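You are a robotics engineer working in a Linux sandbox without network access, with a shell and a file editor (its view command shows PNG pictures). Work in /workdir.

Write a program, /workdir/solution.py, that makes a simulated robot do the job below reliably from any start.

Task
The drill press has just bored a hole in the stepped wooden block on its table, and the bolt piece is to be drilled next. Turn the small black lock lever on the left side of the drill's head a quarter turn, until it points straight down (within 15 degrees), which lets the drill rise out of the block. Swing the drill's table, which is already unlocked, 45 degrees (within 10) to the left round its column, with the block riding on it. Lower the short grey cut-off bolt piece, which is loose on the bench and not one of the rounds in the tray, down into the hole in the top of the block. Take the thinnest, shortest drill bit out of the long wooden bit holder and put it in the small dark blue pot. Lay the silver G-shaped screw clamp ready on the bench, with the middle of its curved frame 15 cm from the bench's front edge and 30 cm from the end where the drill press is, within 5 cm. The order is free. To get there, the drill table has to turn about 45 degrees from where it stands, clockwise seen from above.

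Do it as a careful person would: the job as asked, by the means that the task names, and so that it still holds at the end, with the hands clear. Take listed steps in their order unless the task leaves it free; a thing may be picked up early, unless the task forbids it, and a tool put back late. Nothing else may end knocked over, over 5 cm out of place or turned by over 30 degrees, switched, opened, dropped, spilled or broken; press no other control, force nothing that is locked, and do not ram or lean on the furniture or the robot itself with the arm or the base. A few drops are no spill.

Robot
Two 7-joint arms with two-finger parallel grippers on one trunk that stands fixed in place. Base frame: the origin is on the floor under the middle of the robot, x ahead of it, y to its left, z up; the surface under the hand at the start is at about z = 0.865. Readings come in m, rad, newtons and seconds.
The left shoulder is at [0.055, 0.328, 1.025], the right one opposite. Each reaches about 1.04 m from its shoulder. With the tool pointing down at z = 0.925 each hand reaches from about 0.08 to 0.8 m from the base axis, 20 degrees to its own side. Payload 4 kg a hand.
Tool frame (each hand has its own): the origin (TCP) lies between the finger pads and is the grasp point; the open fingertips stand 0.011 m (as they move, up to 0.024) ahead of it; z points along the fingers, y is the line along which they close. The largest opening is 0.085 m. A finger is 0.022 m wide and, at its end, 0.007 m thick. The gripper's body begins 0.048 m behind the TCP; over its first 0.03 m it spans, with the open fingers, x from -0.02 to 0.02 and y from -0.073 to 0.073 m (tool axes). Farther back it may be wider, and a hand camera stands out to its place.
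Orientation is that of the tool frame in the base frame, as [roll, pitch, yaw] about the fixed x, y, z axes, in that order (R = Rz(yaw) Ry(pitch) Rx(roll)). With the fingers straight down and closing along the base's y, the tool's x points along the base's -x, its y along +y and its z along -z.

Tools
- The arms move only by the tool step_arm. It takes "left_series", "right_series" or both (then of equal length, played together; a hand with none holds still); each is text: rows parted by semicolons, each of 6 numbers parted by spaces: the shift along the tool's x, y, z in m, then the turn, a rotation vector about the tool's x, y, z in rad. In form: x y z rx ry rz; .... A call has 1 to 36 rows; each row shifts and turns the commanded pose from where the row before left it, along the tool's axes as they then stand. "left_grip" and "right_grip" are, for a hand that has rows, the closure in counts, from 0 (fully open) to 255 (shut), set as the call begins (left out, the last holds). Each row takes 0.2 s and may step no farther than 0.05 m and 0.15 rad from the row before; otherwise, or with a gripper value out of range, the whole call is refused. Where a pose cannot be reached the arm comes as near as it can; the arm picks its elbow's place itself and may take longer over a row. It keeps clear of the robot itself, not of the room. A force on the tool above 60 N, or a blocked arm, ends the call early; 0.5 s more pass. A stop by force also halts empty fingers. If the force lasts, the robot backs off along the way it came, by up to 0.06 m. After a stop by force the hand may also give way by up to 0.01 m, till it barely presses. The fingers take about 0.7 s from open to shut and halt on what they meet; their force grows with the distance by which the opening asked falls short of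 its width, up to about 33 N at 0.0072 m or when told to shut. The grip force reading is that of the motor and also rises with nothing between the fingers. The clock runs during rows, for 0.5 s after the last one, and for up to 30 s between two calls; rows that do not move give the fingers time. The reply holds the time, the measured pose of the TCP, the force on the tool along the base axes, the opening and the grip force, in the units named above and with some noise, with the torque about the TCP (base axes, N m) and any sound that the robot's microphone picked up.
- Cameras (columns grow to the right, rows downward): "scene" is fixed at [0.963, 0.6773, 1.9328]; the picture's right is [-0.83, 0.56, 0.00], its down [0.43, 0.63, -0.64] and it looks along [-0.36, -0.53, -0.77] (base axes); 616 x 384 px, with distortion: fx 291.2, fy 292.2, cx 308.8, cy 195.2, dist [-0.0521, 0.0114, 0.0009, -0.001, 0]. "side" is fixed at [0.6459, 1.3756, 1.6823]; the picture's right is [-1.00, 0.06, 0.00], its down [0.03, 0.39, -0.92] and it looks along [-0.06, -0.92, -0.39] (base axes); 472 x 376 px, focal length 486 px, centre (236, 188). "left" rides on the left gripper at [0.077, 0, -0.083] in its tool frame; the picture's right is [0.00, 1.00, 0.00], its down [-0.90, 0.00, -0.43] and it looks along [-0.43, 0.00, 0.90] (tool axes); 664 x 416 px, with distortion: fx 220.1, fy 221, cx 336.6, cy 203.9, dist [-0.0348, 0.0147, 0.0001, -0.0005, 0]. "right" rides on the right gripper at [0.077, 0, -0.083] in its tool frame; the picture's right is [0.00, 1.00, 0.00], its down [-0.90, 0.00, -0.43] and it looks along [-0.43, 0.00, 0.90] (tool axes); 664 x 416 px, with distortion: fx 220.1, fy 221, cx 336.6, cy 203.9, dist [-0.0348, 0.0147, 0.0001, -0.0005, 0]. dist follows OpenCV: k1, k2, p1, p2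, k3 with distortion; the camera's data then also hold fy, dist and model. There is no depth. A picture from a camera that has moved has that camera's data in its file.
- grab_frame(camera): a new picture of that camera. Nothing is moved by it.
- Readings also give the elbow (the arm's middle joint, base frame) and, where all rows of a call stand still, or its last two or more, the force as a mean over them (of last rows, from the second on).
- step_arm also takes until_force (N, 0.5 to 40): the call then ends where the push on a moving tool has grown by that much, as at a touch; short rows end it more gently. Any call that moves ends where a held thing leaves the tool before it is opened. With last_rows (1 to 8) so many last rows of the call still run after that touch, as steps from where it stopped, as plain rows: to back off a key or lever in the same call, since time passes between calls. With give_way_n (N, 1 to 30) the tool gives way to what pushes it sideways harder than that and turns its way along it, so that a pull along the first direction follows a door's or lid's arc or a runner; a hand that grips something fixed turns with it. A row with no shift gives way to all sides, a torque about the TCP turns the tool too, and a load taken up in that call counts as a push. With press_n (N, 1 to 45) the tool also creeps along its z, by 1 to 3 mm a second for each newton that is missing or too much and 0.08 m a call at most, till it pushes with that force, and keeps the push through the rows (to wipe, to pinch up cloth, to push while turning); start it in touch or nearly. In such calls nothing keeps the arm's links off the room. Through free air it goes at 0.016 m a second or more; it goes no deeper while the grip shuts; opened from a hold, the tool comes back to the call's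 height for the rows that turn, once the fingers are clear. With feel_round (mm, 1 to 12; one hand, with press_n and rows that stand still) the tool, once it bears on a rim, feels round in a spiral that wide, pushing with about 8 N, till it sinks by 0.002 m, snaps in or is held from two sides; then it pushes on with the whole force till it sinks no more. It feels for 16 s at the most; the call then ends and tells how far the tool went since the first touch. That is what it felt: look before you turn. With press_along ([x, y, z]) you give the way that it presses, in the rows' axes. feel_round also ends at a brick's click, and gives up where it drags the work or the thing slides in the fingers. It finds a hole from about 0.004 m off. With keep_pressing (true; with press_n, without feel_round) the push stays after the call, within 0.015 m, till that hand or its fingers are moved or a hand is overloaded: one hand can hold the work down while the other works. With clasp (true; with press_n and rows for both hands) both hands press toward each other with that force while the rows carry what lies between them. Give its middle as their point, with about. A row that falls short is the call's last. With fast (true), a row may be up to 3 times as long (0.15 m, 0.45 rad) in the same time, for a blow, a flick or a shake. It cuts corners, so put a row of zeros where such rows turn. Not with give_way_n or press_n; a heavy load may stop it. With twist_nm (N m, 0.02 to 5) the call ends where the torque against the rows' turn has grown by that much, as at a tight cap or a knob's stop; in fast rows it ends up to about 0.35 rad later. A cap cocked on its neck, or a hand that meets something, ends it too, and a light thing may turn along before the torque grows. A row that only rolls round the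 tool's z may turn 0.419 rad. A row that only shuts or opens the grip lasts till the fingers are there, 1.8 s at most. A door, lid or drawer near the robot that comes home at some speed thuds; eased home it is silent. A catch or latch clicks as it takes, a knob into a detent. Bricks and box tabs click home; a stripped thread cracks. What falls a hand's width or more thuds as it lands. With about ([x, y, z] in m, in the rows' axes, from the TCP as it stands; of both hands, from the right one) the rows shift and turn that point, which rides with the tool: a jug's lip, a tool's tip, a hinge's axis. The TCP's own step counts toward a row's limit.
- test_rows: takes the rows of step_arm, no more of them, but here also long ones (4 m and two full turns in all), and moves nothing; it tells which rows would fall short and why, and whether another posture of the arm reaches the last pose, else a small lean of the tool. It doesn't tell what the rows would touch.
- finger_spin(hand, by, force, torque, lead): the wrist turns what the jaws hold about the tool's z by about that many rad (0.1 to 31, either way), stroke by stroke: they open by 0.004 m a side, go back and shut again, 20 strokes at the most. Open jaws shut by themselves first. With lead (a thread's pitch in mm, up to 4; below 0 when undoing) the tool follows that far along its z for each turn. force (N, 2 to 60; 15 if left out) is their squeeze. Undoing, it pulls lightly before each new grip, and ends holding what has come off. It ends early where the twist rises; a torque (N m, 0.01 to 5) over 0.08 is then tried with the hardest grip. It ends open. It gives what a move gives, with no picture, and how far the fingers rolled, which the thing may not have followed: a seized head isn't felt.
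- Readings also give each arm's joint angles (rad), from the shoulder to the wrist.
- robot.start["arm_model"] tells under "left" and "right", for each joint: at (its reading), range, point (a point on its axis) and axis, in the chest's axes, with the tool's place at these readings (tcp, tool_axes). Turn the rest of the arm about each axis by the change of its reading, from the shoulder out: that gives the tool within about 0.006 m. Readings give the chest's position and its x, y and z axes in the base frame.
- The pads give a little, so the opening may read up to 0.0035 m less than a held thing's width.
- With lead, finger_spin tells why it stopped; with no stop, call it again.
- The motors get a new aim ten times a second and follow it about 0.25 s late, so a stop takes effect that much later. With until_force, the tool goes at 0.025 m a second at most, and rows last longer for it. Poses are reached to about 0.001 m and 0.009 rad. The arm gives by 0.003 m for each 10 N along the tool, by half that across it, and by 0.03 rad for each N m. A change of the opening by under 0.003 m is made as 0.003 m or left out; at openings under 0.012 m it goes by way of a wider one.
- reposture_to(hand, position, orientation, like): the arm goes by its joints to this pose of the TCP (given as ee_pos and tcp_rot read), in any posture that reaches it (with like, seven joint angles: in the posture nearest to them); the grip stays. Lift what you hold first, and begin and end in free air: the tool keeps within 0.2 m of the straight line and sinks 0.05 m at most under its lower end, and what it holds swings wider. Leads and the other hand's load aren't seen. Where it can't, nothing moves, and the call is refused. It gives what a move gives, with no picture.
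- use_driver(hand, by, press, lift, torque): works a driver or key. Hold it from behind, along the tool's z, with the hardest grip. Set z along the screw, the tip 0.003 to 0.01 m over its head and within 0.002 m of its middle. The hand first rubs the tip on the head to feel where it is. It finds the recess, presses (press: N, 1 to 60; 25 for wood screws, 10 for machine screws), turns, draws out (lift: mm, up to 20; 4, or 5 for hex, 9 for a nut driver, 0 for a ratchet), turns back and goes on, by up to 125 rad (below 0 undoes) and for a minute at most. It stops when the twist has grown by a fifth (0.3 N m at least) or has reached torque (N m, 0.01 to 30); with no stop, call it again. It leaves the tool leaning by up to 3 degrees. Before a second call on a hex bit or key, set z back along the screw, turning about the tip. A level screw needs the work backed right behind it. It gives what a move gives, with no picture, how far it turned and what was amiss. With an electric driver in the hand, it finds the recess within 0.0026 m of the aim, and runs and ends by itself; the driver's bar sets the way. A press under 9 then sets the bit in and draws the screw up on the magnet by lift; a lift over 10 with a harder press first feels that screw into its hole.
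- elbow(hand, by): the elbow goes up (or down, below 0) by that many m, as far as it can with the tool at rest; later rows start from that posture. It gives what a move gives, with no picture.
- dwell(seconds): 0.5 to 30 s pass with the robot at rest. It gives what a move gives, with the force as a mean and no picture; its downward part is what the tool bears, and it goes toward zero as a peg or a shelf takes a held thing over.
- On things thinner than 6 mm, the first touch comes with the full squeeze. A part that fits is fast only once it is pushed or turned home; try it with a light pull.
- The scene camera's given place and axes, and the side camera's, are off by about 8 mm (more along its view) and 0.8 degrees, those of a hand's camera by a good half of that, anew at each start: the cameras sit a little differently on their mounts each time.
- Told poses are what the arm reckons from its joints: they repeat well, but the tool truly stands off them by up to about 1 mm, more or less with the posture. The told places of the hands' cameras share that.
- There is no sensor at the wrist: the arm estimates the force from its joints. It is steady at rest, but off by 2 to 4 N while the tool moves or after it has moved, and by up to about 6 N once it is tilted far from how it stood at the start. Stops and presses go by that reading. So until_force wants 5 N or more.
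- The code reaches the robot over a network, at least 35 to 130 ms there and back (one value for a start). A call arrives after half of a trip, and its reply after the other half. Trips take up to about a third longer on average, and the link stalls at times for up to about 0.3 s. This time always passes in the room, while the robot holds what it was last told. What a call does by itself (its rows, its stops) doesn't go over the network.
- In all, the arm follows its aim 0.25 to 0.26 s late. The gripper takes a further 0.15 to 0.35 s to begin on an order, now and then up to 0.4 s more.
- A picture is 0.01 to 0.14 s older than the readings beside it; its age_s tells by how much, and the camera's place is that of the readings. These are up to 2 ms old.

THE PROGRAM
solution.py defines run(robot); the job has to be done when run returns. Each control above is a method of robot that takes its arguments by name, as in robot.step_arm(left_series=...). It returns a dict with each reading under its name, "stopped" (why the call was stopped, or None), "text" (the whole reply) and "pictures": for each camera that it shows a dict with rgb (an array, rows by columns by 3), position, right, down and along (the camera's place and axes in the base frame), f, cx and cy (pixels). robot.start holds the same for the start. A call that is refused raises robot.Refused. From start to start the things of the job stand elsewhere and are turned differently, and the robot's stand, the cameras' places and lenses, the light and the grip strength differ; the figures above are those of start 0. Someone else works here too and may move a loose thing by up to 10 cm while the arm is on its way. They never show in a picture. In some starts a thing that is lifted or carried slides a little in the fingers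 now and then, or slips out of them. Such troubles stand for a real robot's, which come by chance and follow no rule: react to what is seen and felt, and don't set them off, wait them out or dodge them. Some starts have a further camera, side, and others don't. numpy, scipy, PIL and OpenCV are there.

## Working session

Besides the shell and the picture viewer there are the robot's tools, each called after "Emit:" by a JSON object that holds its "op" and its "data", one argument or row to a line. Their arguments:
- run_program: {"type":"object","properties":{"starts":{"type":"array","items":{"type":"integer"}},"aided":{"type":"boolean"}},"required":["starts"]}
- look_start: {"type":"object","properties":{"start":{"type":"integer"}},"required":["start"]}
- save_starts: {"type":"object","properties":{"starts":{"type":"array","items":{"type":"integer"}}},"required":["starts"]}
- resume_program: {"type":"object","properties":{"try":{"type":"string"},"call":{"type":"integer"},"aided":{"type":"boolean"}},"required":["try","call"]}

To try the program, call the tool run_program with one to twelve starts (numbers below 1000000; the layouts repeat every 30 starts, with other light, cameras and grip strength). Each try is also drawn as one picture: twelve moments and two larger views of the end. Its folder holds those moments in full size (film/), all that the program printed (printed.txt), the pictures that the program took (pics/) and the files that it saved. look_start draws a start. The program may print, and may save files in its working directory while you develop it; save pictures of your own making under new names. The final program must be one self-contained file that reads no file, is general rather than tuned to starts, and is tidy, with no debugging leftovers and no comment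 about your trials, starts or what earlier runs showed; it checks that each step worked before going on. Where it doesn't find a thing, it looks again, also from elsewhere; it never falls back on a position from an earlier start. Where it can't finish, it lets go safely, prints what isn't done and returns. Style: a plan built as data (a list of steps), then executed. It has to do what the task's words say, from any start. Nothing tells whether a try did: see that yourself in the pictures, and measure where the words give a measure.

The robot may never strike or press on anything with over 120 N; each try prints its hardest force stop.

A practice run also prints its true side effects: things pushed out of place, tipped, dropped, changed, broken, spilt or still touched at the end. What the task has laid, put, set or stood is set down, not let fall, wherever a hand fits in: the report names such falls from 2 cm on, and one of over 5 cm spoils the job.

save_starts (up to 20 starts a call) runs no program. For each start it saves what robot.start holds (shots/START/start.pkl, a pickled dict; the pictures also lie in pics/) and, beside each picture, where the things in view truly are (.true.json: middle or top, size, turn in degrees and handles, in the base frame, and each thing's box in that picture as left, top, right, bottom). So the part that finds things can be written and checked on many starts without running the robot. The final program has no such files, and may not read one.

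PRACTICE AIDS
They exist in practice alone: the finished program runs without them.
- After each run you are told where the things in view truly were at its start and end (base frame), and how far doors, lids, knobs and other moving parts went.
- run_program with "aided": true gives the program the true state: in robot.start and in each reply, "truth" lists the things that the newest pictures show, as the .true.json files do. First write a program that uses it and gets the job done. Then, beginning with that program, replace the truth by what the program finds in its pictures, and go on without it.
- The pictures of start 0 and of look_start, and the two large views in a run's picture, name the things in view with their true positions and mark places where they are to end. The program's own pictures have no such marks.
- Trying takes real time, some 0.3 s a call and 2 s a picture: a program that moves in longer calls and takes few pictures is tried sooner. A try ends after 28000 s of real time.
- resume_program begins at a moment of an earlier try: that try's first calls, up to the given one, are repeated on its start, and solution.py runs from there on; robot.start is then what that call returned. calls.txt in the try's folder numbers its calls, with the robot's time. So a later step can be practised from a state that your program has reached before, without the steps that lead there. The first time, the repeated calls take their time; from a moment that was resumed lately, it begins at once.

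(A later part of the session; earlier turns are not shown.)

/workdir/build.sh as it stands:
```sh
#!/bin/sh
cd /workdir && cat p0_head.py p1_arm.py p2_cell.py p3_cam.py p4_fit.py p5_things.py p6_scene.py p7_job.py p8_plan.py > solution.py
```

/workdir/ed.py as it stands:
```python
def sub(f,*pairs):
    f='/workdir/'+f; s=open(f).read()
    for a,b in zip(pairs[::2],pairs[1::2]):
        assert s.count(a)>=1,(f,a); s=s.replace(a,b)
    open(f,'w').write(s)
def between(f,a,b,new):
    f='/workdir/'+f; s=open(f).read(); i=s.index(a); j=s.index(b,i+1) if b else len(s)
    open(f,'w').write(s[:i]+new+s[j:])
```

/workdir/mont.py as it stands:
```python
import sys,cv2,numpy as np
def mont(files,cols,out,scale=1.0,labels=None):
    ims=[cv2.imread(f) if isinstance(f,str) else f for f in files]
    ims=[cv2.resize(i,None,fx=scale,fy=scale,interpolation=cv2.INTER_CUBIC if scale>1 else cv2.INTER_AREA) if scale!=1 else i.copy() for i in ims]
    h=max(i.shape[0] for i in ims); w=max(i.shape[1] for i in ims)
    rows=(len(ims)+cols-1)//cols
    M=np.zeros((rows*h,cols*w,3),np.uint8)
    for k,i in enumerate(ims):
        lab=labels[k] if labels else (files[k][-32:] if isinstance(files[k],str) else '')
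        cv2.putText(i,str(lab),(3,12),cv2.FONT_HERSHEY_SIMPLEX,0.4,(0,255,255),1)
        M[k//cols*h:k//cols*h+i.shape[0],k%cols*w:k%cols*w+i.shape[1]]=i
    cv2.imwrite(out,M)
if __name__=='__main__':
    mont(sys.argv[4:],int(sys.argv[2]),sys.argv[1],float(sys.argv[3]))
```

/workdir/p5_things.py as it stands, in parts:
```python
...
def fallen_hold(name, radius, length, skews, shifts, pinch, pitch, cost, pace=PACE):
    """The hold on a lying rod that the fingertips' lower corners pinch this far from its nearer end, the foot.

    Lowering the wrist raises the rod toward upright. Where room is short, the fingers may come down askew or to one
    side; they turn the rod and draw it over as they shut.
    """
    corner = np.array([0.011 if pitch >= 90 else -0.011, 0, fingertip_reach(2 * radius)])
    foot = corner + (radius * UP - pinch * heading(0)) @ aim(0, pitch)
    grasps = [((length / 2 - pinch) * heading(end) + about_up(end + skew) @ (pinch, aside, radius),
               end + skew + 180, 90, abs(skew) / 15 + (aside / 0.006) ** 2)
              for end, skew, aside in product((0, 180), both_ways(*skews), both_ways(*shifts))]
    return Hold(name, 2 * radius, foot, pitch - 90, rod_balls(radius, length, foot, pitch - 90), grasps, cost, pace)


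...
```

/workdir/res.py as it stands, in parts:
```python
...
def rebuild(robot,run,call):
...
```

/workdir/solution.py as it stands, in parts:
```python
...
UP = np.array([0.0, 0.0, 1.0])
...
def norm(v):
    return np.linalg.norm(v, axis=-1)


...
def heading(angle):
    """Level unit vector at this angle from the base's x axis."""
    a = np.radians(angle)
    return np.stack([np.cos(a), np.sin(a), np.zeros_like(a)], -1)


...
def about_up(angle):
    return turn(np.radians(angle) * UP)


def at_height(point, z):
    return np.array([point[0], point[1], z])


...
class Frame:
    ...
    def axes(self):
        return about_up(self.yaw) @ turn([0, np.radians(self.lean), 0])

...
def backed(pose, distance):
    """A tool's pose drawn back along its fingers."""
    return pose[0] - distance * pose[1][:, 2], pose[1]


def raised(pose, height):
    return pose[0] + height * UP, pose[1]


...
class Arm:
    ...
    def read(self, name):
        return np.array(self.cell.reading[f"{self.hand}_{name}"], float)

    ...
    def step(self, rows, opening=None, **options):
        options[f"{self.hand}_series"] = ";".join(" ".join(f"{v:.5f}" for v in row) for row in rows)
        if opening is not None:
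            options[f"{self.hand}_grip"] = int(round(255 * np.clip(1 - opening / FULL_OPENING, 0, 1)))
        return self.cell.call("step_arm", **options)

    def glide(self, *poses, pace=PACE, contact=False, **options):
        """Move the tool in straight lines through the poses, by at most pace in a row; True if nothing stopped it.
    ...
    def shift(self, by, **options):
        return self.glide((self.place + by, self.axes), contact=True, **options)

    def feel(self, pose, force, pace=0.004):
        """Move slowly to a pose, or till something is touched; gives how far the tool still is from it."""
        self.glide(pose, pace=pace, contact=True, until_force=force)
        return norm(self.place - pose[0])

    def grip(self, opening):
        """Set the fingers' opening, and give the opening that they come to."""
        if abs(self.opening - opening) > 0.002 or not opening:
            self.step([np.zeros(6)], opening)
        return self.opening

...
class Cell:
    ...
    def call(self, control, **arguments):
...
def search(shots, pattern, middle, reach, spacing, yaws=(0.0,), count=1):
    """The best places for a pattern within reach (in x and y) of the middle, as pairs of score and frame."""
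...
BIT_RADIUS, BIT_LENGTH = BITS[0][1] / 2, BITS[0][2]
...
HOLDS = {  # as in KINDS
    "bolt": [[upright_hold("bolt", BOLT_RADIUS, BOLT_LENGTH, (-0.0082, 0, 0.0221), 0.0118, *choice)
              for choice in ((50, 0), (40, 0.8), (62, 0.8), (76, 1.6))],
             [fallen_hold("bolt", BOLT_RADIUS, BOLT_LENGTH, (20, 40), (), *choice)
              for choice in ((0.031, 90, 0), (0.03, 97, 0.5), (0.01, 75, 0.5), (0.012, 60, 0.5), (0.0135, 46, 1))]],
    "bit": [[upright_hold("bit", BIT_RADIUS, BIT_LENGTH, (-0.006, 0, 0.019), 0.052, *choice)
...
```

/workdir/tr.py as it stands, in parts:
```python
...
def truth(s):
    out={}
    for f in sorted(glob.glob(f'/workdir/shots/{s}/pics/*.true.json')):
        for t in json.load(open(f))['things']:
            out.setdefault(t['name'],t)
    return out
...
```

```bash
cd /workdir && sed -n 100,108p runs/079_start3/calls.txt | cut -c1-200; cat dv.py; cat > exp12.py <<'EOF'
import sys; sys.path.insert(0,'/workdir')
import dev,res,re
from dv import *
def run(robot):
    job=res.rebuild(robot,'079_start3',103); arm=job.cell.arms['left']; c=job.cell
    hold=HOLDS['bit'][1][0]; az0=-55; out=open('exp.txt','w')
    def shut(k):
        steps={0:[0],1:[0.016,0.012,0.009,0.006,0],2:[0]}[k]; top=0
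        for w in steps:
            r=arm.step([np.zeros(6)],w)
            m=re.search(r'limit at (\d+)',r['stopped'] or ''); top=max(top,int(m[1]) if m else 0)
        return top
    arm.shift(-0.05*arm.axes[:,2])
    for n in range(54):
        k=n%3; skew=(20,35,-20,-35)[(n//3)%4]
        c.call('grab_frame',camera='left'); t=c.truth.get('3 mm drill bit')
        if not t: c.call('grab_frame',camera='scene'); t=c.truth.get('3 mm drill bit')
        if not t: print('lost',file=out); break
        p=at_height(np.array(t['centre']),0.865); yaw=(t['yaw']+90-az0+90)%180-90+az0
        if norm(p[:2]-[0.43,0.126])>0.13: print('far',p,file=out); break
        skew=-abs(skew)*np.sign(yaw-az0+25+1e-3)
        foot=p+(BIT_LENGTH/2-0.031)*heading(yaw+180)+about_up(yaw+180+skew)@(0.031,0,BIT_RADIUS)
        pose=hold.pose(foot,yaw+skew,90)
        arm.grip(hold.opening); arm.glide(backed(pose,0.04),raised(pose,0.008),contact=True); arm.feel(pose,9); c.call('dwell',seconds=0.5)
        arm.feel(raised((arm.place,arm.axes),-0.005),6,0.001)
        if k==2: arm.shift(-0.002*UP)
        z=arm.place[2]; top=shut(k)
        print(n,'strategy',k,'skew',skew,'w %.4f'%arm.opening,'dz %.1f'%((arm.place[2]-z)*1000),'stop',top,'F',arm.read('force'),file=out,flush=True)
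        arm.grip(hold.opening); arm.shift(0.03*UP-0.02*arm.axes[:,2])
EOF
cp exp12.py solution.py
```

```text
100 205.9 s dwell
101 206.0 s grab_frame
102 210.4 s step_arm
103 212.0 s step_arm
104 213.3 s step_arm
105 214.5 s step_arm
106 216.3 s step_arm
107 219.9 s step_arm
108 220.7 s step_arm
import json,pickle,sys,time,os,glob
import numpy as np
for f in sorted(glob.glob('/workdir/p[0-9]_*.py')): exec(compile(open(f).read(),f,'exec'))
np.set_printoptions(precision=4,suppress=True,linewidth=200)
from mont import mont
def load(run,cal='saved'):
    mounts={h:Mount() for h in HANDS}; out=[]
    with open(glob.glob(f'/workdir/runs/{run}*/shots.pkl')[0],'rb') as f:
        while True:
            try: r=pickle.load(f)
            except EOFError: break
            h,p,pl,ax,op=r[:5]
            s=Shot(p,mounts[h],(pl,ax),op,r[5] if len(r)>5 else ()); s.hand=h; out.append(s)
            if len(r)>5: s.truth,s.tag,s.err=r[6:9]
            if cal=='fit': mounts[h].add(s)
            else:
                if mounts[h].wood is None: mounts[h].wood=wood_tint(s)
                if len(r)>5: mounts[h].error=s.err
    return out
def bgr(s,k=1):
    im=np.clip(s.rgb if hasattr(s,'rgb') else s,0,255).astype(np.uint8)
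    im=np.ascontiguousarray(im[...,::-1]) if im.ndim==3 else cv2.cvtColor(im,cv2.COLOR_GRAY2BGR)
    return cv2.resize(im,None,fx=k,fy=k,interpolation=cv2.INTER_CUBIC) if k!=1 else im
def poly(im,s,pts,k=1,col=(0,255,0),closed=False):
    pts=np.array(pts,float)
    if closed: pts=np.vstack([pts,pts[:1]])
    P=np.concatenate([np.linspace(a,b,8) for a,b in zip(pts,pts[1:])]); u=s.project(P)
    if np.abs(u).max()<1100: cv2.polylines(im,[np.round(((u+.5)*k-.5)*16).astype(np.int32)],False,col,1,cv2.LINE_AA,4)
def wire(im,s,so,k=1,col=(0,255,0)):
    l,h,r=np.array(so.low),np.array(so.high),so.rounding; ring=[]
    for (cx,cy),a0 in zip([(h[0]-r,h[1]-r),(l[0]+r,h[1]-r),(l[0]+r,l[1]+r),(h[0]-r,l[1]+r)],(0,90,180,270)):
        ring+=[np.array([cx,cy,0])+r*heading(a0+a) for a in((0,30,60,90) if r else (0,))]
    ring=np.array(ring)
    for z in(l[2],h[2]): poly(im,s,so.frame.to_base(ring+[0,0,z]),k,col,True)
    for p in ring[::max(1,len(ring)//4)]: poly(im,s,so.frame.to_base([p+[0,0,l[2]],p+[0,0,h[2]]]),k,col)
def mark(im,s,p,k=1,col=(0,0,255),r=4):
    for u in np.atleast_2d(s.project(p)):
        if np.abs(u).max()<2000: cv2.circle(im,tuple(np.round(((u+.5)*k-.5)*16).astype(int).tolist()),int(r*16),col,1,cv2.LINE_AA,4)
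def tri(obs):
    A=np.zeros((3,3));b=np.zeros(3)
    for s,u in obs:
        r=s.rays(u); M=np.eye(3)-np.outer(r,r); A+=M; b+=M@s.place
    p=np.linalg.solve(A,b); return p,[float(norm(s.project(p)-u).round(1)) for s,u in obs]
def loadpics(run,hand,mount=None,opening=0.085):
    mount=mount or Mount(); out=[]
    for f in sorted(glob.glob(f'/workdir/runs/{run}*/pics/*_{hand}.png')):
        p=json.load(open(f[:-3]+'json')); p['rgb']=cv2.imread(f)[...,::-1]; s=Shot(p,mount,None,opening); s.name=os.path.basename(f)[:3]; s.hand=hand
        t=np.radians(25.5); M=np.array([[0,1,0],[-np.cos(t),0,-np.sin(t)],[-np.sin(t),0,np.cos(t)]]); R=s.told_axes@M
        s.tool=(s.told_place-R@CAMERA_PLACE,R); out.append(s)
    return out

def post(foot,r,h): return rod(Frame(np.array(foot,float)),r,0,h)
def dots(im,s,pts,k=1,col=(0,255,0)):
    for u in s.project(pts):
        if np.abs(u).max()<2000: cv2.circle(im,tuple(np.round(((u+.5)*k-.5)*16).astype(int).tolist()),8,col,-1,cv2.LINE_AA,4)
def crop(im,s,p,k,w,h=None):
    h=h or w; u=(s.project(p)+.5)*k; return cv2.getRectSubPix(im,(int(w*k),int(h*k)),(float(u[0]),float(u[1])))
def escore(shots,solids,screens=()):
    t=0;n=0
    for s in shots:
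        try: p,nm=visible_edges(s,solids,screens)
        except Exception: continue
        if not len(p): continue
        pr=s.sample(s.edges,p)[0]; x,y=nm.T; ac=(pr*np.c_[x*x,2*x*y,y*y]).sum(1); sl=np.sqrt(np.maximum(2*ac-pr[:,0]-pr[:,2],0)); t+=(sl/(sl+.08)).sum(); n+=len(p)
    return t/max(n,1)
def dims(sets,x,make,steps=(0.002,0.001,0.0005),rng=3):
    x=np.array(x,float)
    f=lambda x: np.mean([escore(sh,*make(F,x)) for sh,F in sets])
    for st in steps:
        for i in range(len(x)):
            c=[x+np.eye(len(x))[i]*st*k for k in range(-rng,rng+1)]; v=[f(y) for y in c]; x=c[int(np.argmax(v))]
    return x,max(v)
def shift_of(n):
    import tr; return at_height(np.array(tr.truth(n%30)['drill table']['centre'])-tr.truth(0)['drill table']['centre'],0)+np.array(tr.truth(0)['workbench']['top'])-[0.65,0.54,0.865]
def draw(s,solids,k=2,screens=()):
    im=bgr(s,k); dots(im,s,visible_edges(s,solids,screens)[0],k); return im
```

Emit:
{"op": "resume_program", "data": {
  "try": "079_start3",
  "call": 103,
  "aided": true
}}

```text
start 3: the program ran to its end; ended at 834 s after 523 calls; force stops 0; side effects: none; picture: runs/080_start3/film.png
truly, at the start (base frame, m): quill lock lever middle [0.61, -0.303, 1.272], turned to 90.0 degrees (shut 0.0, open 90.0); drill table middle [0.676, -0.347, 0.978], turned to 0.0 degrees (shut 0.0, open 60.0); cut-off bolt piece middle [0.431, -0.237, 0.878], turned -132.0 degrees; holding block bore top [0.652, -0.361, 1.009], turned -90.0 degrees; 3 mm drill bit middle [0.91, 0.386, 0.903], turned 30.0 degrees; dip pot middle [1.015, 0.078, 0.89], turned 41.0 degrees; rusty screw clamp middle [0.552, 0.095, 0.877], turned -90.0 degrees; workbench top [0.65, 0.49, 0.865], turned -90.0 degrees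; start button middle [0.589, -0.347, 1.289], slid to -0.0 (shut 0.0, open 0.004); chuck sleeve middle [0.652, -0.361, 1.155], turned to 0.0 degrees (shut -290.0, open 700.0); 9.5 mm drill bit middle [0.652, -0.361, 1.089], turned -90.0 degrees; chuck collar middle [0.652, -0.361, 1.179], turned to -0.0 degrees (shut 0.0, open 360.0); speed dial middle [0.582, -0.367, 1.319], turned to -0.0 degrees (shut 0.0, open 220.0); vice screw middle [0.57, 0.319, 0.908], turned to -0.0 degrees (shut -4200.0, open 3540.0); split holding block middle [0.652, -0.355, 1.01], turned -90.0 degrees; quill middle [0.652, -0.361, 1.256], slid to -0.0 (shut -0.036, open 0.014)
truly, at the end (base frame, m): quill lock lever middle [0.61, -0.303, 1.272], turned to 90.0 degrees (shut 0.0, open 90.0); drill table middle [0.676, -0.347, 0.978], turned to 0.0 degrees (shut 0.0, open 60.0); holding block bore top [0.652, -0.361, 1.009], turned -90.0 degrees; 3 mm drill bit middle [0.308, 0.111, 0.866], turned -1.0 degrees; dip pot middle [1.015, 0.078, 0.89], turned 41.0 degrees; rusty screw clamp middle [0.552, 0.095, 0.877], turned -90.0 degrees; clamp pad middle [0.515, 0.084, 0.877], slid to 0.0 (shut -0.034, open 0.058); clamp screw middle [0.515, -0.011, 0.878], turned to -0.0 degrees (shut -6120.0, open 10440.0); vice screw middle [0.57, 0.319, 0.908], turned to -0.0 degrees (shut -4200.0, open 3540.0); speed dial middle [0.582, -0.367, 1.319], turned to -0.0 degrees (shut 0.0, open 220.0); start button middle [0.589, -0.347, 1.289], slid to -0.0 (shut 0.0, open 0.004); feed handle middle [0.692, -0.443, 1.298], turned to -0.0 degrees (shut -122.0, open 48.0); chuck collar middle [0.652, -0.361, 1.179], turned to -0.0 degrees (shut 0.0, open 360.0); chuck sleeve middle [0.652, -0.361,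 1.155], turned to 0.0 degrees (shut -290.0, open 700.0); drill vice middle [0.57, 0.397, 0.893], turned -90.0 degrees; vice jaw middle [0.57, 0.41, 0.897], slid to -0.0 (shut -0.035, open 0.03)
truly, parts that move: quill lock lever turns from 0 (shut) to 90 (open) degrees: 90 at the start, 90 to 90 on the way, 90 at the end; drill table turns from 0 (shut) to 60 (open) degrees: 0 at the start, 0 to 0 on the way, 0 at the end; start button slides from 0 (shut) to 4 (open) mm: -0 at the start, -0 to -0 on the way, -0 at the end; chuck sleeve turns from -290 (shut) to 700 (open) degrees: 0 at the start, 0 to 0 on the way, 0 at the end; chuck collar turns from 0 (shut) to 360 (open) degrees: -0 at the start, -0 to -0 on the way, -0 at the end; speed dial turns from 0 (shut) to 220 (open) degrees: -0 at the start, -0 to -0 on the way, -0 at the end; vice screw turns from -4200 (shut) to 3540 (open) degrees: -0 at the start, -0 to -0 on the way, -0 at the end; quill slides from -36 (shut) to 14 (open) mm: -0 at the start, -0 to -0 on the way, -0 at the end
```

```bash
cd /workdir && cp old/final_076.py solution.py; sort -k3,3n -k1,1n runs/080_start3/exp.txt
```

```text
0 strategy 0 skew -20.0 w 0.0027 dz 0.3 stop 0 F [ 0.6 -2.8  1.8]
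3 strategy 0 skew 35.0 w 0.0000 dz 3.0 stop 0 F [1.6 0.  6.7]
6 strategy 0 skew -20.0 w 0.0027 dz 0.2 stop 0 F [ 1.5 -1.7  0.8]
9 strategy 0 skew 35.0 w 0.0027 dz 0.3 stop 0 F [ 1.3 -2.3  1.4]
12 strategy 0 skew 20.0 w 0.0000 dz 0.2 stop 0 F [-0.4 -3.1 -0.8]
15 strategy 0 skew 35.0 w 0.0000 dz -0.1 stop 0 F [ 1.  -0.4 -1.6]
18 strategy 0 skew 20.0 w 0.0000 dz 0.0 stop 0 F [ 2. -3. -1.]
21 strategy 0 skew 35.0 w 0.0000 dz 0.0 stop 0 F [ 2.4 -1.3 -0.9]
24 strategy 0 skew 20.0 w 0.0000 dz -0.1 stop 0 F [ 2.3 -1.5  0. ]
27 strategy 0 skew 35.0 w 0.0000 dz 0.0 stop 0 F [ 1.4 -1.8 -0.7]
30 strategy 0 skew 20.0 w 0.0000 dz 0.0 stop 0 F [ 1.7 -1.  -0.2]
33 strategy 0 skew 35.0 w 0.0000 dz -0.1 stop 0 F [ 1.2 -0.8  0.6]
36 strategy 0 skew 20.0 w 0.0000 dz 0.1 stop 0 F [ 0.  -1.1 -1.4]
39 strategy 0 skew 35.0 w 0.0000 dz 0.0 stop 0 F [ 1.2 -2.7  0. ]
42 strategy 0 skew 20.0 w 0.0000 dz 0.2 stop 0 F [ 0.7 -2.2 -2. ]
45 strategy 0 skew 35.0 w 0.0000 dz 0.0 stop 0 F [ 1.9  0.5 -0.9]
48 strategy 0 skew 20.0 w 0.0000 dz 0.1 stop 0 F [ 1.  -1.4 -1.5]
51 strategy 0 skew 35.0 w 0.0000 dz 0.0 stop 0 F [ 1.7 -1.  -0.9]
1 strategy 1 skew -20.0 w 0.0027 dz 0.3 stop 0 F [ 0.5 -3.4 -1.6]
4 strategy 1 skew -35.0 w 0.0027 dz 0.5 stop 0 F [ 0.4 -2.4  1.1]
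7 strategy 1 skew 20.0 w 0.0027 dz 0.1 stop 0 F [-0.3 -2.3  0.9]
10 strategy 1 skew -35.0 w 0.0000 dz 0.0 stop 0 F [-0.1 -1.6  1.7]
13 strategy 1 skew 20.0 w 0.0000 dz -0.4 stop 0 F [ 0.5 -2.2 -0.1]
16 strategy 1 skew 35.0 w 0.0000 dz 0.0 stop 0 F [ 0.7 -1.2 -1.4]
19 strategy 1 skew 20.0 w 0.0000 dz 0.0 stop 0 F [ 1.2 -0.6 -0.4]
22 strategy 1 skew 35.0 w 0.0000 dz -0.7 stop 0 F [ 2.8 -0.8 -1.2]
25 strategy 1 skew 20.0 w 0.0000 dz 0.0 stop 0 F [ 0.3 -2.2 -2.5]
28 strategy 1 skew 35.0 w 0.0000 dz 0.0 stop 0 F [ 2.3 -3.6  1.3]
31 strategy 1 skew 20.0 w 0.0000 dz 0.0 stop 0 F [ 1.6 -2.1 -2.2]
34 strategy 1 skew 35.0 w 0.0000 dz 0.0 stop 0 F [ 0.9 -1.9 -1.8]
37 strategy 1 skew 20.0 w 0.0000 dz 0.0 stop 0 F [ 1.9 -0.1  0.3]
40 strategy 1 skew 35.0 w 0.0000 dz 0.1 stop 0 F [ 1.4  0.8 -0.9]
43 strategy 1 skew 20.0 w 0.0000 dz 0.2 stop 0 F [-0.8 -2.7 -0.7]
46 strategy 1 skew 35.0 w 0.0000 dz 0.2 stop 0 F [-0.4 -1.9 -2. ]
49 strategy 1 skew 20.0 w 0.0000 dz 0.0 stop 0 F [ 0.4 -1.9  0.2]
52 strategy 1 skew 35.0 w 0.0000 dz 0.0 stop 0 F [ 1.  -1.6  0.3]
2 strategy 2 skew -20.0 w 0.0000 dz 0.0 stop 0 F [1.4 0.8 4.2]
5 strategy 2 skew 35.0 w 0.0000 dz 3.0 stop 0 F [-1.5 -0.4 17. ]
8 strategy 2 skew -20.0 w 0.0027 dz 0.1 stop 0 F [ 1.3 -3.7  4.2]
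11 strategy 2 skew 35.0 w 0.0000 dz 0.0 stop 0 F [ 2.2 -2.8 -0.8]
14 strategy 2 skew 20.0 w 0.0000 dz 0.0 stop 0 F [ 1.  -1.7 -0.3]
17 strategy 2 skew 35.0 w 0.0000 dz 0.1 stop 0 F [ 1.7 -2.7  0.2]
20 strategy 2 skew 20.0 w 0.0000 dz 0.0 stop 0 F [ 1.3 -3.8 -0.4]
23 strategy 2 skew 35.0 w 0.0000 dz 0.0 stop 0 F [ 0.9 -2.4  1. ]
26 strategy 2 skew 20.0 w 0.0000 dz 0.0 stop 0 F [-0.7 -2.1 -0.7]
29 strategy 2 skew 35.0 w 0.0000 dz 0.0 stop 0 F [ 1.3 -0.2 -0.5]
32 strategy 2 skew 20.0 w 0.0000 dz 0.0 stop 0 F [ 2.7 -1.3 -0.2]
35 strategy 2 skew 35.0 w 0.0000 dz 0.4 stop 0 F [ 2.5 -3.1 -2.4]
38 strategy 2 skew 20.0 w 0.0000 dz 0.0 stop 0 F [ 0.7 -2.5 -1.3]
41 strategy 2 skew 35.0 w 0.0000 dz 0.0 stop 0 F [ 0.5 -1.2  0. ]
44 strategy 2 skew 20.0 w 0.0000 dz 0.0 stop 0 F [ 3.1  0.4 -1.4]
47 strategy 2 skew 35.0 w 0.0000 dz 0.0 stop 0 F [ 0.2 -2.3 -0.2]
50 strategy 2 skew 20.0 w 0.0000 dz 0.0 stop 0 F [ 0.6 -0.8  1.3]
53 strategy 2 skew 35.0 w 0.0000 dz 0.1 stop 0 F [-1.4 -2.1 -0.1]
```

```bash
cd /workdir && sed -n 78,112p runs/080_start3/log.txt | cut -c1-220
```

```text
[85 310s] step l [0.3822 0.1211 0.8907] F [ 0.3 -3.1  3.7] w 0.0252 f0   
[86 312s] step l [0.3819 0.1209 0.8908] F [ 1.3 -3.7  4.2] w 0.0027 f36 {'left_grip': 255}  
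[87 313s] step l [0.3817 0.121  0.8909] F [ 0.7 -4.5 -1. ] w 0.0248 f0 {'left_grip': 180}  
[88 315s] step l [0.3828 0.1321 0.9352] F [ 1.3 -3.3 -2.4] w 0.0248 f0   
[90 318s] step l [0.3785 0.1198 0.8992] F [ 0.6 -1.6  0.1] w 0.0248 f0   
[91 319s] step l [0.3784 0.1188 0.8906] F [0.5 0.2 2.2] w 0.0248 f0 {'until_force': 9}  
[93 322s] step l [0.3781 0.1189 0.8906] F [ 0.2 -1.1 -0.9] w 0.0248 f0 {'until_force': 6} stopped in row 4 (left hand): the force on the tool changed by as much as was asked; the commanded pose now lies on the row's line
[94 323s] step l [0.3783 0.118  0.8909] F [ 1.3 -2.3  1.4] w 0.0027 f36 {'left_grip': 255}  
[95 324s] step l [0.3783 0.118  0.8909] F [ 1.8 -2.9  0. ] w 0.0248 f0 {'left_grip': 180}  
[96 326s] step l [0.3718 0.1282 0.9366] F [ 0.  -1.9  0.2] w 0.0248 f0   
[98 328s] step l [0.379  0.1186 0.8991] F [ 1.9 -2.2 -1.3] w 0.0248 f0   
[99 329s] step l [0.382  0.1183 0.8912] F [-0.1 -2.2 -1.5] w 0.0248 f0 {'until_force': 9}  
[101 332s] step l [0.3823 0.1186 0.8907] F [ 0.4 -2.3 -1.4] w 0.0248 f0 {'until_force': 6} stopped in row 5 (left hand): the force on the tool changed by as much as was asked; the commanded pose now lies on the row's lin
[102 333s] step l [0.3822 0.1185 0.891 ] F [-0.5 -2.3 -2.6] w 0.0159 f1 {'left_grip': 207}  
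[103 335s] step l [0.3822 0.1186 0.891 ] F [ 0.  -2.  -3.4] w 0.0116 f0 {'left_grip': 219}  
[104 337s] step l [0.3822 0.1186 0.891 ] F [-0.1 -1.9 -3.6] w 0.0072 f0 {'left_grip': 228}  
[105 337s] step l [0.3822 0.1186 0.891 ] F [-0.1 -2.  -3.6] w 0.0072 f0 {'left_grip': 237}  
[106 339s]   MOVED bit [0.381 0.114 0.866] -> [0.313 0.111 0.866] tilt 90 yaw 179.0
[106 339s] step l [0.3817 0.1183 0.8907] F [-0.1 -1.6  1.7] w 0.0000 f30 {'left_grip': 255}  
[107 340s]   MOVED bit [0.313 0.111 0.866] -> [0.308 0.111 0.866] tilt 90 yaw -1.0
[107 340s] step l [0.3816 0.1183 0.8907] F [ 0.3 -1.9 -0.3] w 0.0248 f0 {'left_grip': 180}  
[108 341s] step l [0.3813 0.1306 0.9367] F [ 1.  -1.4 -1. ] w 0.0248 f0   
[110 342s] step l [0.3148 0.1327 0.9276] F [ 2.5 -1.  -0.4] w 0.0248 f0   {'left hand out of reach, approached as far as the arm can': 'row 4 (row 4: joint 4 at its end (1 is at the shoulder); short by 0.024 m and 0.122 
[111 343s] step l [0.3155 0.1313 0.9256] F [ 1.6 -2.4  0.8] w 0.0248 f0 {'until_force': 9}  {'left hand out of reach, approached as far as the arm can': 'row 2 (row 2: joint 4 at its end (1 is at the shoulder); short by 
[113 346s] step l [0.3165 0.1311 0.9218] F [ 1.1 -2.5  0.3] w 0.0248 f0 {'until_force': 6}  
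[114 347s] step l [0.3172 0.1303 0.9201] F [ 2.2 -3.  -0.9] w 0.0248 f0   
[115 349s] step l [0.3172 0.1303 0.9201] F [ 2.2 -2.8 -0.8] w 0.0000 f32 {'left_grip': 255}  
[116 350s] step l [0.3172 0.1303 0.9201] F [ 2.2 -2.9 -0.8] w 0.0248 f0 {'left_grip': 180}  
[117 351s] step l [0.31   0.1419 0.9642] F [ 0.3 -1.8 -1.8] w 0.0248 f0   
[119 353s] step l [0.3058 0.122  0.9088] F [ 0.9 -3.9 -2.1] w 0.0248 f0   {'left hand out of reach, approached as far as the arm can': 'row 3 (row 3: joint 4 at its end (1 is at the shoulder); short by 0.012 m and 0.0 ra
[120 354s] step l [0.307  0.1198 0.9029] F [ 0.9 -1.4  0.4] w 0.0248 f0 {'until_force': 9}  {'left hand out of reach, approached as far as the arm can': 'row 3 (row 3: joint 4 at its end (1 is at the shoulder); short by 
[122 357s] step l [0.3078 0.1188 0.8978] F [ 0.1 -1.9 -0.4] w 0.0248 f0 {'until_force': 6}  
[123 358s] step l [0.3086 0.1193 0.898 ] F [-0.4 -3.1 -0.8] w 0.0000 f32 {'left_grip': 255}  
[124 359s] step l [0.3086 0.1193 0.898 ] F [-0.5 -3.2 -0.7] w 0.0248 f0 {'left_grip': 180}  
[125 360s] step l [0.3044 0.1303 0.9439] F [ 2.3 -2.3 -1.6] w 0.0248 f0   
```

```bash
cd /workdir && python3 - <<'EOF'
from ed import *
sub('p5_things.py','''    Lowering the wrist raises the rod toward upright. Where room is short, the fingers may come down askew or to one
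    side; they turn the rod and draw it over as they shut.
''','''    Lowering the wrist raises the rod toward upright. Where room is short, the fingers may come down askew or to one
    side; they turn the rod and draw it over as they shut. The thinner it is, the sooner askew fingers ride over it.
''','end + skew + 180, 90, abs(skew) / 15 + (aside / 0.006) ** 2)','end + skew + 180, 90, abs(skew) / (3000 * radius) + (aside / 0.006) ** 2)')
EOF
cat p2_cell.py p8_plan.py; cat p6_scene.py
```

```text
class Cell:
    """The robot, its newest readings, and the solids that its arms keep clear of."""

    def __init__(self, robot):
        self.robot = robot
        self.reading = robot.start
        self.arms = {hand: Arm(self, hand) for hand in HANDS}
        self.parked = set()
        self.room = {hand: [rod(Frame(at_height(arm.chain.points[0], 0)), 0.06, 0, arm.shoulder[2] + 0.06)]
                     for hand, arm in self.arms.items()}
        trunk = Frame(np.zeros(3))
        self.room["mast"] = [rod(trunk.moved((-0.02, 0, 0)), 0.045, 0, 1.8),
                             Solid(trunk, (-0.13, -0.13, 1.56), (0.16, 0.13, 1.85))]

    def call(self, control, **arguments):
        reply = getattr(self.robot, control)(**arguments)
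        if "t" in reply:
            self.reading = reply
        for arm in self.arms.values():
            if arm.has_slipped:
                raise Trouble(f"the {arm.hold.name} slipped out of the fingers")
        return reply

    def park(self, arm):
        """Get an arm out to its own side, clear of the bench and of the other arm's work."""
        if arm not in self.parked:
            poses = [(arm.shoulder + out * heading(arm.side * swing) + 0.15 * UP, aim(arm.side * azimuth, pitch))
                     for out, swing, azimuth, pitch in product((0.45, 0.55), (45, 55), (-10, 20, 50), (45, 70))]
            arm.reach([Way([pose]) for pose in poses], Limits(margin=0.03))
            self.parked.add(arm)

    def use(self, arm):
        """Make room for an arm to work."""
        self.park(arm.other)
        self.parked.discard(arm)
        return arm

    def cheapest(self, plans):
        """The arm and the key of the plan that suit each other best, or None.

        A plan lists pairs of ways and limits. While an arm holds something, the other one is not asked.
        """
        best, least = None, np.inf
        arms = sorted(self.arms.values(), key=lambda arm: arm in self.parked)
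        arms = [arm for arm in arms if arm.hold] or arms
        for (key, plan), arm in product(plans.items(), arms):
            cost = 0.6 * (arm in self.parked)
            for ways, limits in plan:
                may_win = any(cost + way.cost < least for way in ways)
                ranked = arm.rank(ways, replace(limits, alone=True)) if may_win else []
                cost += ranked[0][0] if ranked else np.inf
            if cost < least:
                best, least = (arm, key), cost
        return best

    def choose(self, *plan):
        """Make room for the arm that suits a plan best, and give it."""
        best = self.cheapest({None: plan})
        if not best:
            raise NoWay("neither arm finds a clear way")
        return self.use(best[0])

    def observe(self, *views):
        """A picture from each view that can be got to, by one hand if it can do them all."""
        best = self.cheapest({None: [(ways, VIEWING) for ways in views]})
        shots = []
        for ways in views:
            with suppress(NoWay):
                shots.append((self.use(best[0]) if best else self.choose((ways, VIEWING))).observe(ways))
        if not shots:
            raise NoWay("neither hand gets to a place to look from")
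        return shots


# ---------------------------------------------------------------- the plan

SEARCH_COST = 3  # the further tries that a step loses by a long search in vain


@dataclass(eq=False)
class Step:
    """What is to be done, how, what tells that it is done, which steps come first, and how often it may be tried."""
    name: str
    do: object
    is_done: object
    needs: tuple = ()
    tries: int = 4


def plan(job):
    return [
        Step("find the bench", job.find_bench, lambda: "bench" in job.at, tries=2),
        Step("find the things", job.survey, lambda: "bolt" in job.at, ("find the bench",), 2),
        Step("turn the lock lever down", job.turn_lever, job.lever_is_down, ("find the things",)),
        Step("have the bolt within reach", job.free_bolt, job.bolt_is_free, ("turn the lock lever down",), 16),
        Step("swing the table", job.swing_table, job.table_is_swung, ("turn the lock lever down",), 8),
        Step("lower the bolt into the hole", job.insert_bolt, job.bolt_is_in, ("swing the table",), 9),
        Step("put the bit in the pot", job.move_bit, job.bit_is_in, ("find the things",), 10),
        Step("lay the clamp ready", job.lay_clamp, job.clamp_is_laid, ("find the things",), 8),
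        Step("get the hands clear", job.clear_hands, job.hands_are_clear, ("find the bench",)),
    ]


def execute(steps, recover):
    """Keep doing the first step that is open and may be tried; give the names of those that stay open."""
    while True:
        undone = [step.name for step in steps if not step.is_done()]
        ready = [step for step in steps if step.name in undone and step.tries > 0 and not set(step.needs) & set(undone)]
        if not ready:
            return undone
        step = ready[0]
        step.tries -= 1
        try:
            step.do()
        except Exception as trouble:
            print(f"{step.name}: {trouble}")
            if isinstance(trouble, Lost):
                step.tries -= SEARCH_COST
            with suppress(Exception):
                recover()


def run(robot):
    job = Job(robot)
    undone = execute(plan(job), job.recover)
    print(f"Not done: {'; '.join(undone)}." if undone else "The job is done.")


# ---------------------------------------------------------------- looking

SURVEY = {  # for each hand: the place looked at in the bench's frame, distance, azimuth and pitch
    "left": (((0.42, 0.65, 0), 0.45, 0, 75), ((0.25, 0.45, 0), 0.33, -30, 85), ((0.62, 0.42, 0), 0.38, -20, 60),
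             ((0.62, 0.70, 0), 0.36, 5, 60)),
    "right": (((0.28, 0.25, 0), 0.40, 15, 75), ((0.22, 0.42, 0), 0.33, 45, 80), ((0.47, 0.14, 0.05), 0.34, -35, 55))}
SWEEP = corners((0.15, 0.40, 0.65), (0.25, 0.50, 0.75), (0,))
STEEP, LOW = (68, 22), (48, 40)  # for a pair of close pictures: their pitch, and from how far to either side


class Scene:
    """Where the things on the bench are, which of that is unsure, and the ways to see them."""

    def __init__(self, robot):
        self.cell = Cell(robot)
        self.at, self.unsure, self.inside = {}, set(), set()
        self.surveys, self.table_shots, self.before = [], [], {}
        self.lever_angle, self.drill_is_up = 0.0, False

    def note(self, name, frame):
        """Keep where a thing is, so that the arms stay clear of it."""
        self.at[name] = frame
        self.cell.room[name] = KINDS[name][1].solids(frame) if frame.fallen else SHAPES[name](frame)

    def note_handling(self, name):
        """Keep where a thing is as a hand works at it, and the pictures so far, which show what else lies about."""
        self.before[name] = self.at[name].origin, [shot for arm in self.cell.arms.values() for shot in arm.mount.shots]

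    def solids(self, *names):
        return [solid for name in names for solid in self.cell.room.get(name, ())]

    def is_known(self, name):
        return name in self.at and name not in self.unsure

    def know(self, name):
        """Where a thing is; if that is unsure, it is looked for first."""
        if name in self.unsure:
            getattr(self, f"see_{name}", partial(self.seek, name))()
            self.unsure.discard(name)
        return self.at[name]

    def find_bench(self):
        """Find the bench's corner by the drill, from where the hands stand or else from over the front edge."""
        shots = [arm.look() for arm in self.cell.arms.values()]
        for y in (None, -0.45, -0.2):
            if y:
                self.cell.room["bench"] = [Solid(Frame(np.zeros(3)), (0.2, -2, 0), (2, 2, BENCH_HEIGHT + 0.1)),
                                           Solid(Frame(np.zeros(3)), (0.5, -2, 0), (2, 2, 2))]
                shots.append(self.cell.arms["right"].observe(vantages(np.array([0.25, y, BENCH_HEIGHT]), 0.45, 90, 85)))
            surplus, bench = BENCH.candidates(shots, np.array([0.3, -0.4, BENCH_HEIGHT]), (0.2, 0.45), 1)[0]
            if surplus > 0:
                self.at["bench"], self.surveys = bench, shots
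                self.cell.room.update(bench_room(bench), head=[Solid(bench, (0.32, -0.1, 0), (0.9, 0.25, 1))],
                                      holder=[Solid(bench, (0.6, 0.4, 0), (0.9, 1.0, 0.15))])
                return
        raise Trouble("the bench's corner is not to be seen")

    def survey(self):
        """Look the bench over with both hands, and note the drill and the loose things roughly."""
        bench = self.at["bench"]
        for hand, views in SURVEY.items():
            arm = self.cell.use(self.cell.arms[hand])
            for target, *view in views:
                with suppress(NoWay):
                    self.surveys.append(arm.observe(vantages(bench.to_base(target), *view)))
        bench = self.at["bench"] = fit(self.surveys, bench, (0.005, 0.005, 0, 1), pattern=BENCH.pattern)[1]
        self.cell.room.update(bench_room(bench))
        surplus, drill = DRILL.candidates(self.surveys, bench.to_base((0.55, 0.15, 0)), (0.25, 0.2), 2, bench.yaw)[0]
        if surplus < 0:
            raise Trouble("the drill press is not to be seen")
        self.note("drill", drill)
        self.note("table", drill)
        self.note_head(drill)
        self.note_block_under_drill()
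        for name in ("holder", "clamp", "pot", "bolt"):
            self.note(name, self.sightings(name, self.surveys, *self.whole_bench())[0][1])
        self.note("bit", self.at["holder"].moved((0, 0, BIT_FOOT)))
        self.unsure |= {"head", "bit", "clamp", "pot", "bolt"}

    def whole_bench(self):
        half = np.array(BENCH_SIZE) / 2
        return self.at["bench"].to_base((*half, 0)), half

    def ledges(self):
        """The solids on top of which a thing may land instead of on the bench, with their names."""
        return [("drill", self.cell.room["drill"][0]), ("table", self.cell.room["table"][0]),
                *(("block", solid) for solid in self.cell.room["block"])]

    def ground_under(self, point):
        tops = [solid.top for _, solid in self.ledges() if solid.distance(at_height(point, solid.top)) < 1e-6]
        return at_height(point, max([BENCH_HEIGHT] + [top for top in tops if top < point[2] + 0.015]))

    def doubt(self, name, frame):
        """How much speaks against a sighting: it is on no surface or in another thing, something was there
        before this fell, or this would have landed upright."""
        place = frame.origin
        others = self.solids("drill", "block", *({"holder", "clamp", "pot"} - self.unsure - {name}) & set(self.at))
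        floats = norm(self.ground_under(place) - place) > 0.001
        if floats or any(solid.distance(place + 0.005 * UP) < 0.001 for solid in others):
            return 1.0
        kind = KINDS[name][frame.fallen]
        taken_from, shots = self.before.get(name, (place, ()))
        if not isinstance(kind, SmallRod) or norm(place - taken_from) < 0.03:
            return 0.0
        return max(presence(shots, *kind.solids(frame)) - 0.15, 0) + 0.1 * (self.at[name].fallen and not frame.fallen)

    def sightings(self, name, shots, middle, reach):
        """Where a loose thing may be, the likeliest first, each with how sure that is."""
        kinds = [kind for kind in KINDS[name] if kind.pattern and (name in self.before or not kind.fallen)]
        areas = [(at_height(middle, BENCH_HEIGHT), reach)]
        if len(KINDS[name]) > 1 and name in self.before:
            areas += [(at_height(solid.middle, solid.top), 0.14) for _, solid in self.ledges()
                      if solid.distance(at_height(middle, solid.top)) < np.max(reach)]
        per_metre = 0 if name in ("holder", "clamp") else 40  # small things have many lookalikes
        found = [pair for kind, (place, span) in product(kinds, areas)
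                 for pair in kind.candidates(shots, place, span, 2 + int(per_metre * np.max(span)))]
        return best_first((surplus - self.doubt(name, frame), frame) for surplus, frame in found)

    def views_of(self, target, distance=0.27, pitch=68, aside=22):
        """Two close pictures of a place, from the side of the nearer shoulder."""
        shoulder = min((arm.shoulder for arm in self.cell.arms.values()), key=lambda point: norm(point - target))
        azimuth = bearing(target - shoulder)
        return self.cell.observe(*(vantages(target, distance, azimuth + side * aside, pitch) for side in (1, -1)))

    def suggestions(self, name, leads):
        """Places to look for a loose thing, each with the pairs of pictures to take: where it last was, what old and
        new pictures of the whole bench suggest, and for a fallen thing the best of the leads met on the way."""
        last, followed = self.at[name], []
        yield last.origin, STEEP
        yield at_height(last.origin, BENCH_HEIGHT), LOW
        for fresh in (False, True):
            if fresh:
                spots = self.at["bench"].to_base(SWEEP)
                self.surveys = self.cell.observe(*(vantages(spot, 0.3, 0, 70) for spot in spots))
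            if fresh or name not in self.before:
                for _, frame in self.sightings(name, self.surveys, *self.whole_bench())[:3 + 2 * last.fallen]:
                    yield frame.origin, STEEP
            for surplus, frame in best_first(leads) if last.fallen else ():
                is_new = all(norm(frame.origin - place) > 0.03 for place in followed)
                if is_new and surplus > -0.25 and not is_on_table(frame) and len(followed) < 2 + 3 * fresh:
                    followed.append(frame.origin)
                    yield frame.origin, STEEP, LOW

    def seek(self, name):
        """Find a loose thing in close pictures that are aimed at it; give those.

        Chance likenesses don't hold from many sides, so in more than two pictures a poorer match will do.
        """
        leads = []
        for place, *pairs in self.suggestions(name, leads):
            with suppress(NoWay):
                for _ in range(3):
                    shots = [shot for pair in pairs for shot in self.views_of(place + 0.02 * UP, 0.27, *pair)]
                    for reach, least in ((0.02, 0.05), (0.17, 0.0)):
                        found = self.sightings(name, shots, place, reach)
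                        surplus, frame = found[0]
                        aimed = norm((frame.origin - place)[:2]) < 0.04
                        if aimed and surplus > least - 0.1 * len(shots[2:]):
                            self.note(name, frame)
                            return shots
                        leads += found
                    if aimed or surplus < -0.08:
                        break
                    place = frame.origin
        raise Lost(f"the {name} is not to be seen")

    def is_still_there(self, name, arm):
        """Whether the hand that has come to a thing sees it in its place; notes what it sees."""
        if is_on_table(self.at[name]):
            return True
        frame = KINDS[name][self.at[name].fallen].recheck(arm.look(), self.at[name])
        if frame:
            self.note(name, frame)
        else:
            self.unsure.add(name)
        return bool(frame)

    def bare_spots(self, near):
        """Places where the bench is bare and clear of the drill's table, the nearest first."""
        spots = lattice(near - 0.3, near + 0.3, 0.03, BENCH_HEIGHT).reshape(-1, 3)
        around = spots[:, None] + np.vstack([circle(0.015, 0, 6), circle(0.04, 0)])
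        good = evidence(self.surveys, "wood", around).mean(1) > 0.85
        good &= self.at["bench"].to_local(spots)[:, :2].min(1) > 0.12
        for solid in self.solids("drill", "wall", "holder", "pot", "clamp"):
            good &= solid.distance(spots) > 0.07
        good &= norm((spots - self.at["drill"].origin)[:, :2]) > 0.3
        return sorted(spots[good], key=lambda spot: norm(spot - near))

    # ------------------------------------------------------------ the drill press

    def note_head(self, frame):
        """Note the head and its lever by a frame at the column's foot that is turned like the head."""
        self.note("head", frame.moved(-COLUMN_FROM_LEVER))
        self.cell.room["lever"] = lock_lever(self.at["head"], self.lever_angle)

    def note_block_under_drill(self):
        quill = self.at["head"].to_base(QUILL_FROM_LEVER)
        self.note("block", Frame(at_height(quill, BENCH_HEIGHT + BLOCK_TOP), self.at["table"].yaw))

    def see_head(self):
        """Measure the head's place, the lever's angle and the chuck's height."""
        head = self.at["head"]
        shots = self.cell.observe(*(vantages(head.to_base((0, -0.01, -0.02)), distance, head.yaw + azimuth, pitch, 0.5)
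                                    for distance, azimuth, pitch in ((0.26, -52, 14), (0.22, -80, 22))))
        heads = [self.at["drill"].moved(yaw=yaw).moved(-COLUMN_FROM_LEVER) for yaw in range(-15, 16)]
        head = max(heads, key=lambda frame: sharpness(shots, drill_head(frame)))
        score, head = fit(shots, head, (0.002, 0.003, 0.001, 1), drill_head(head))
        if score < 0.35:
            raise Trouble("the drill's head is not to be made out")
        screens = drill_head(head)
        self.lever_angle = max(range(-20, 101, 2), key=lambda angle: sharpness(shots, lock_lever(head, angle), screens))
        self.note_head(head.moved(COLUMN_FROM_LEVER))
        self.drill_is_up = collar_height(shots[0], head) > -0.07
        if not self.drill_is_up:
            self.note_block_under_drill()

    def table_angle(self):
        return self.at["drill"].yaw - self.at["table"].yaw

    def note_table(self, angle):
        """Note the table at this angle, with the block riding on it."""
        old, new, riding = self.at["table"], self.at["drill"].moved(yaw=-angle), self.at["block"]
        self.note("block", new.moved(old.to_local(riding.origin), riding.yaw - old.yaw))
        self.note("table", new)

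    @contextmanager
    def table_imagined_at(self, angle):
        true_angle = self.table_angle()
        self.note_table(angle)
        try:
            yield
        finally:
            self.note_table(true_angle)

    def see_table(self):
        """Measure the table's angle and the place of the block on it; give the pictures."""
        azimuth = self.at["table"].yaw / 2 - 30
        shots = self.cell.observe(*(vantages(self.at["block"].origin, distance, azimuth + aside, pitch, 0.6)
                                    for distance, aside, pitch in ((0.24, 10, 50), (0.17, -10, 72))))
        drill, screens = self.at["drill"], self.solids("head")
        self.note_table(max(range(-6, 66), key=lambda a: sharpness(shots, drill_table(drill.moved(yaw=-a)), screens)))
        frame = self.at["block"]
        for spread in (0.008, 0.002):
            score, frame = fit(shots, frame, (spread, spread, 0, 400 * spread), block(frame), screens=screens)
        if score < 0.35:
            raise Trouble("the block is not to be made out on the table")
        self.note("block", frame)
        if "table" in self.unsure:
            self.table_shots = shots
        return shots

    # ------------------------------------------------------------ the bolt piece and the drill bit

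    def see_hole(self, shot):
        """Measure the block's place by its hole, in a close picture from above."""
        self.note("block", fit([shot], self.at["block"], (0.006, 0.006, 0, 2), block(self.at["block"]), HOLE)[1])

    def finds_on_table(self, name):
        """Whether a thing has fallen on the drill's table; it shows there only by comparison with earlier pictures."""
        arms = {arm.mount: arm for arm in self.cell.arms.values()}
        with suppress(NoWay, cv2.error):
            shots = [Retake(self.cell.use(arms[old.mount]).observe([Way([old.tool])]), old) for old in self.table_shots]
            for surplus, frame in self.sightings(name, shots, self.at["block"].origin, 0.02)[:1]:
                if surplus > -0.25:
                    self.note(name, frame)
                    return True
        return False

    def see_bolt(self):
        """Find the bolt; once it has left the fingers, it may be in the hole or on the drill's table."""
        distance = norm((self.at["bolt"].origin - self.at["block"].origin)[:2]) if "bolt" in self.before else np.inf
        if distance < 0.04 and shows_bolt(self.see_table(), self.at["block"]):
            self.inside.add("bolt")
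        elif not (distance < 0.25 and self.table_shots and self.finds_on_table("bolt")):
            self.seek("bolt")

    def see_holder(self):
        """Measure the holder, and tell its thin end from the other by the bits that stand in it; give the pictures."""
        shots = self.views_of(self.at["holder"].to_base((0, -0.136, 0.04)), 0.26, 48)
        frame = self.sightings("holder", shots, self.at["holder"].to_base((0, -0.136, 0)), 0.2)[0][1]
        fits = [fit(shots, end, (0.003, 0.003, 0, 1), holder(end)) for end in (frame, frame.moved((0, -0.272, 0), 180))]
        score, frame = max(fits, key=lambda pair: pair[0])
        if score < 0.22:
            raise Trouble("the bit holder is not to be made out")
        self.note("holder", frame)
        return shots

    def see_bit(self):
        """Find the thinnest bit: in the pot if it was let go near that, else in the holder or lying about."""
        if self.at["bit"].fallen and norm(self.at["bit"].origin - self.at["pot"].origin) < 0.08:
            shots, pot = self.seek("pot"), self.at["pot"]
            if shows_bit(shots, pot) or shows_bit(self.views_of(pot.origin, 0.22, 80, 50), pot):
                return self.inside.add("bit")
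        shots = self.see_holder()
        slot = self.at["holder"].moved((0, 0, BIT_FOOT))
        if sharpness(shots, BIT.solids(slot)[:1]) > 0.14:
            self.note("bit", slot)
        else:
            self.seek("bit")


def is_on_table(frame):
    return frame.origin[2] > BENCH_HEIGHT + 0.1


def collar_height(shot, head):
    """Height of the chuck's black collar over the lever's pivot."""
    axis = head.to_base(QUILL_FROM_LEVER)
    heights = np.arange(-0.115, -0.045, 0.001)
    face = 0.02 * heading(bearing(shot.place - axis) + np.linspace(-45, 45, 9))
    light = np.median(shot.sample(shot.light, axis + heights[:, None, None] * UP + face)[0], 1)
    return float(heights[ndimage.uniform_filter1d(light, 15).argmin()])


def shows_bolt(shots, block):
    """Whether the bolt's shiny top fills the block's hole, and nothing stands up from there or lies beside it."""
    top, above = block.to_base(disc(0.003, 0.002, 0.001)), block.to_base(disc(0.002, 0.016, 0.001))
    around = block.to_base(np.stack([circle(radius, 0.002, 36) for radius in (0.010, 0.012, 0.014, 0.016)]))
    shine = [shot.sample(shot.steel, top)[0].mean() + np.ptp(shot.sample(shot.light, top)[0]) / 2 for shot in shots]
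    stray = [max(shot.sample(shot.odd, above)[0].mean(), shot.sample(shot.odd, around)[0].mean(0).max())
             for shot in shots]
    return np.mean(shine) > 1.1 and min(stray) < 0.6


def shows_bit(shots, pot):
    """Whether a thin dark streak lies over that part of the pot's floor which shows through its mouth."""
    floor = pot.to_base(disc(0.019, POT_FLOOR, 0.0007))
    for shot in shots:
        dark, seen = shot.sample(shot.dark_lines, floor)
        seen &= norm((shot.on_level(shot.project(floor), pot.origin[2] + POT_HEIGHT) - pot.origin)[:, :2]) < 0.02
        if np.sort(dark * seen)[-20:].mean() > 0.4:
            return True
    return False


def is_over_pot(shot, pot):
    """Whether no bench shows, between or beside the fingers, where the pot's mouth should be."""
    return shot.sample(shot.wood, pot.to_base(disc(0.019, POT_HEIGHT, 0.0007)))[0].mean() < 0.025
```

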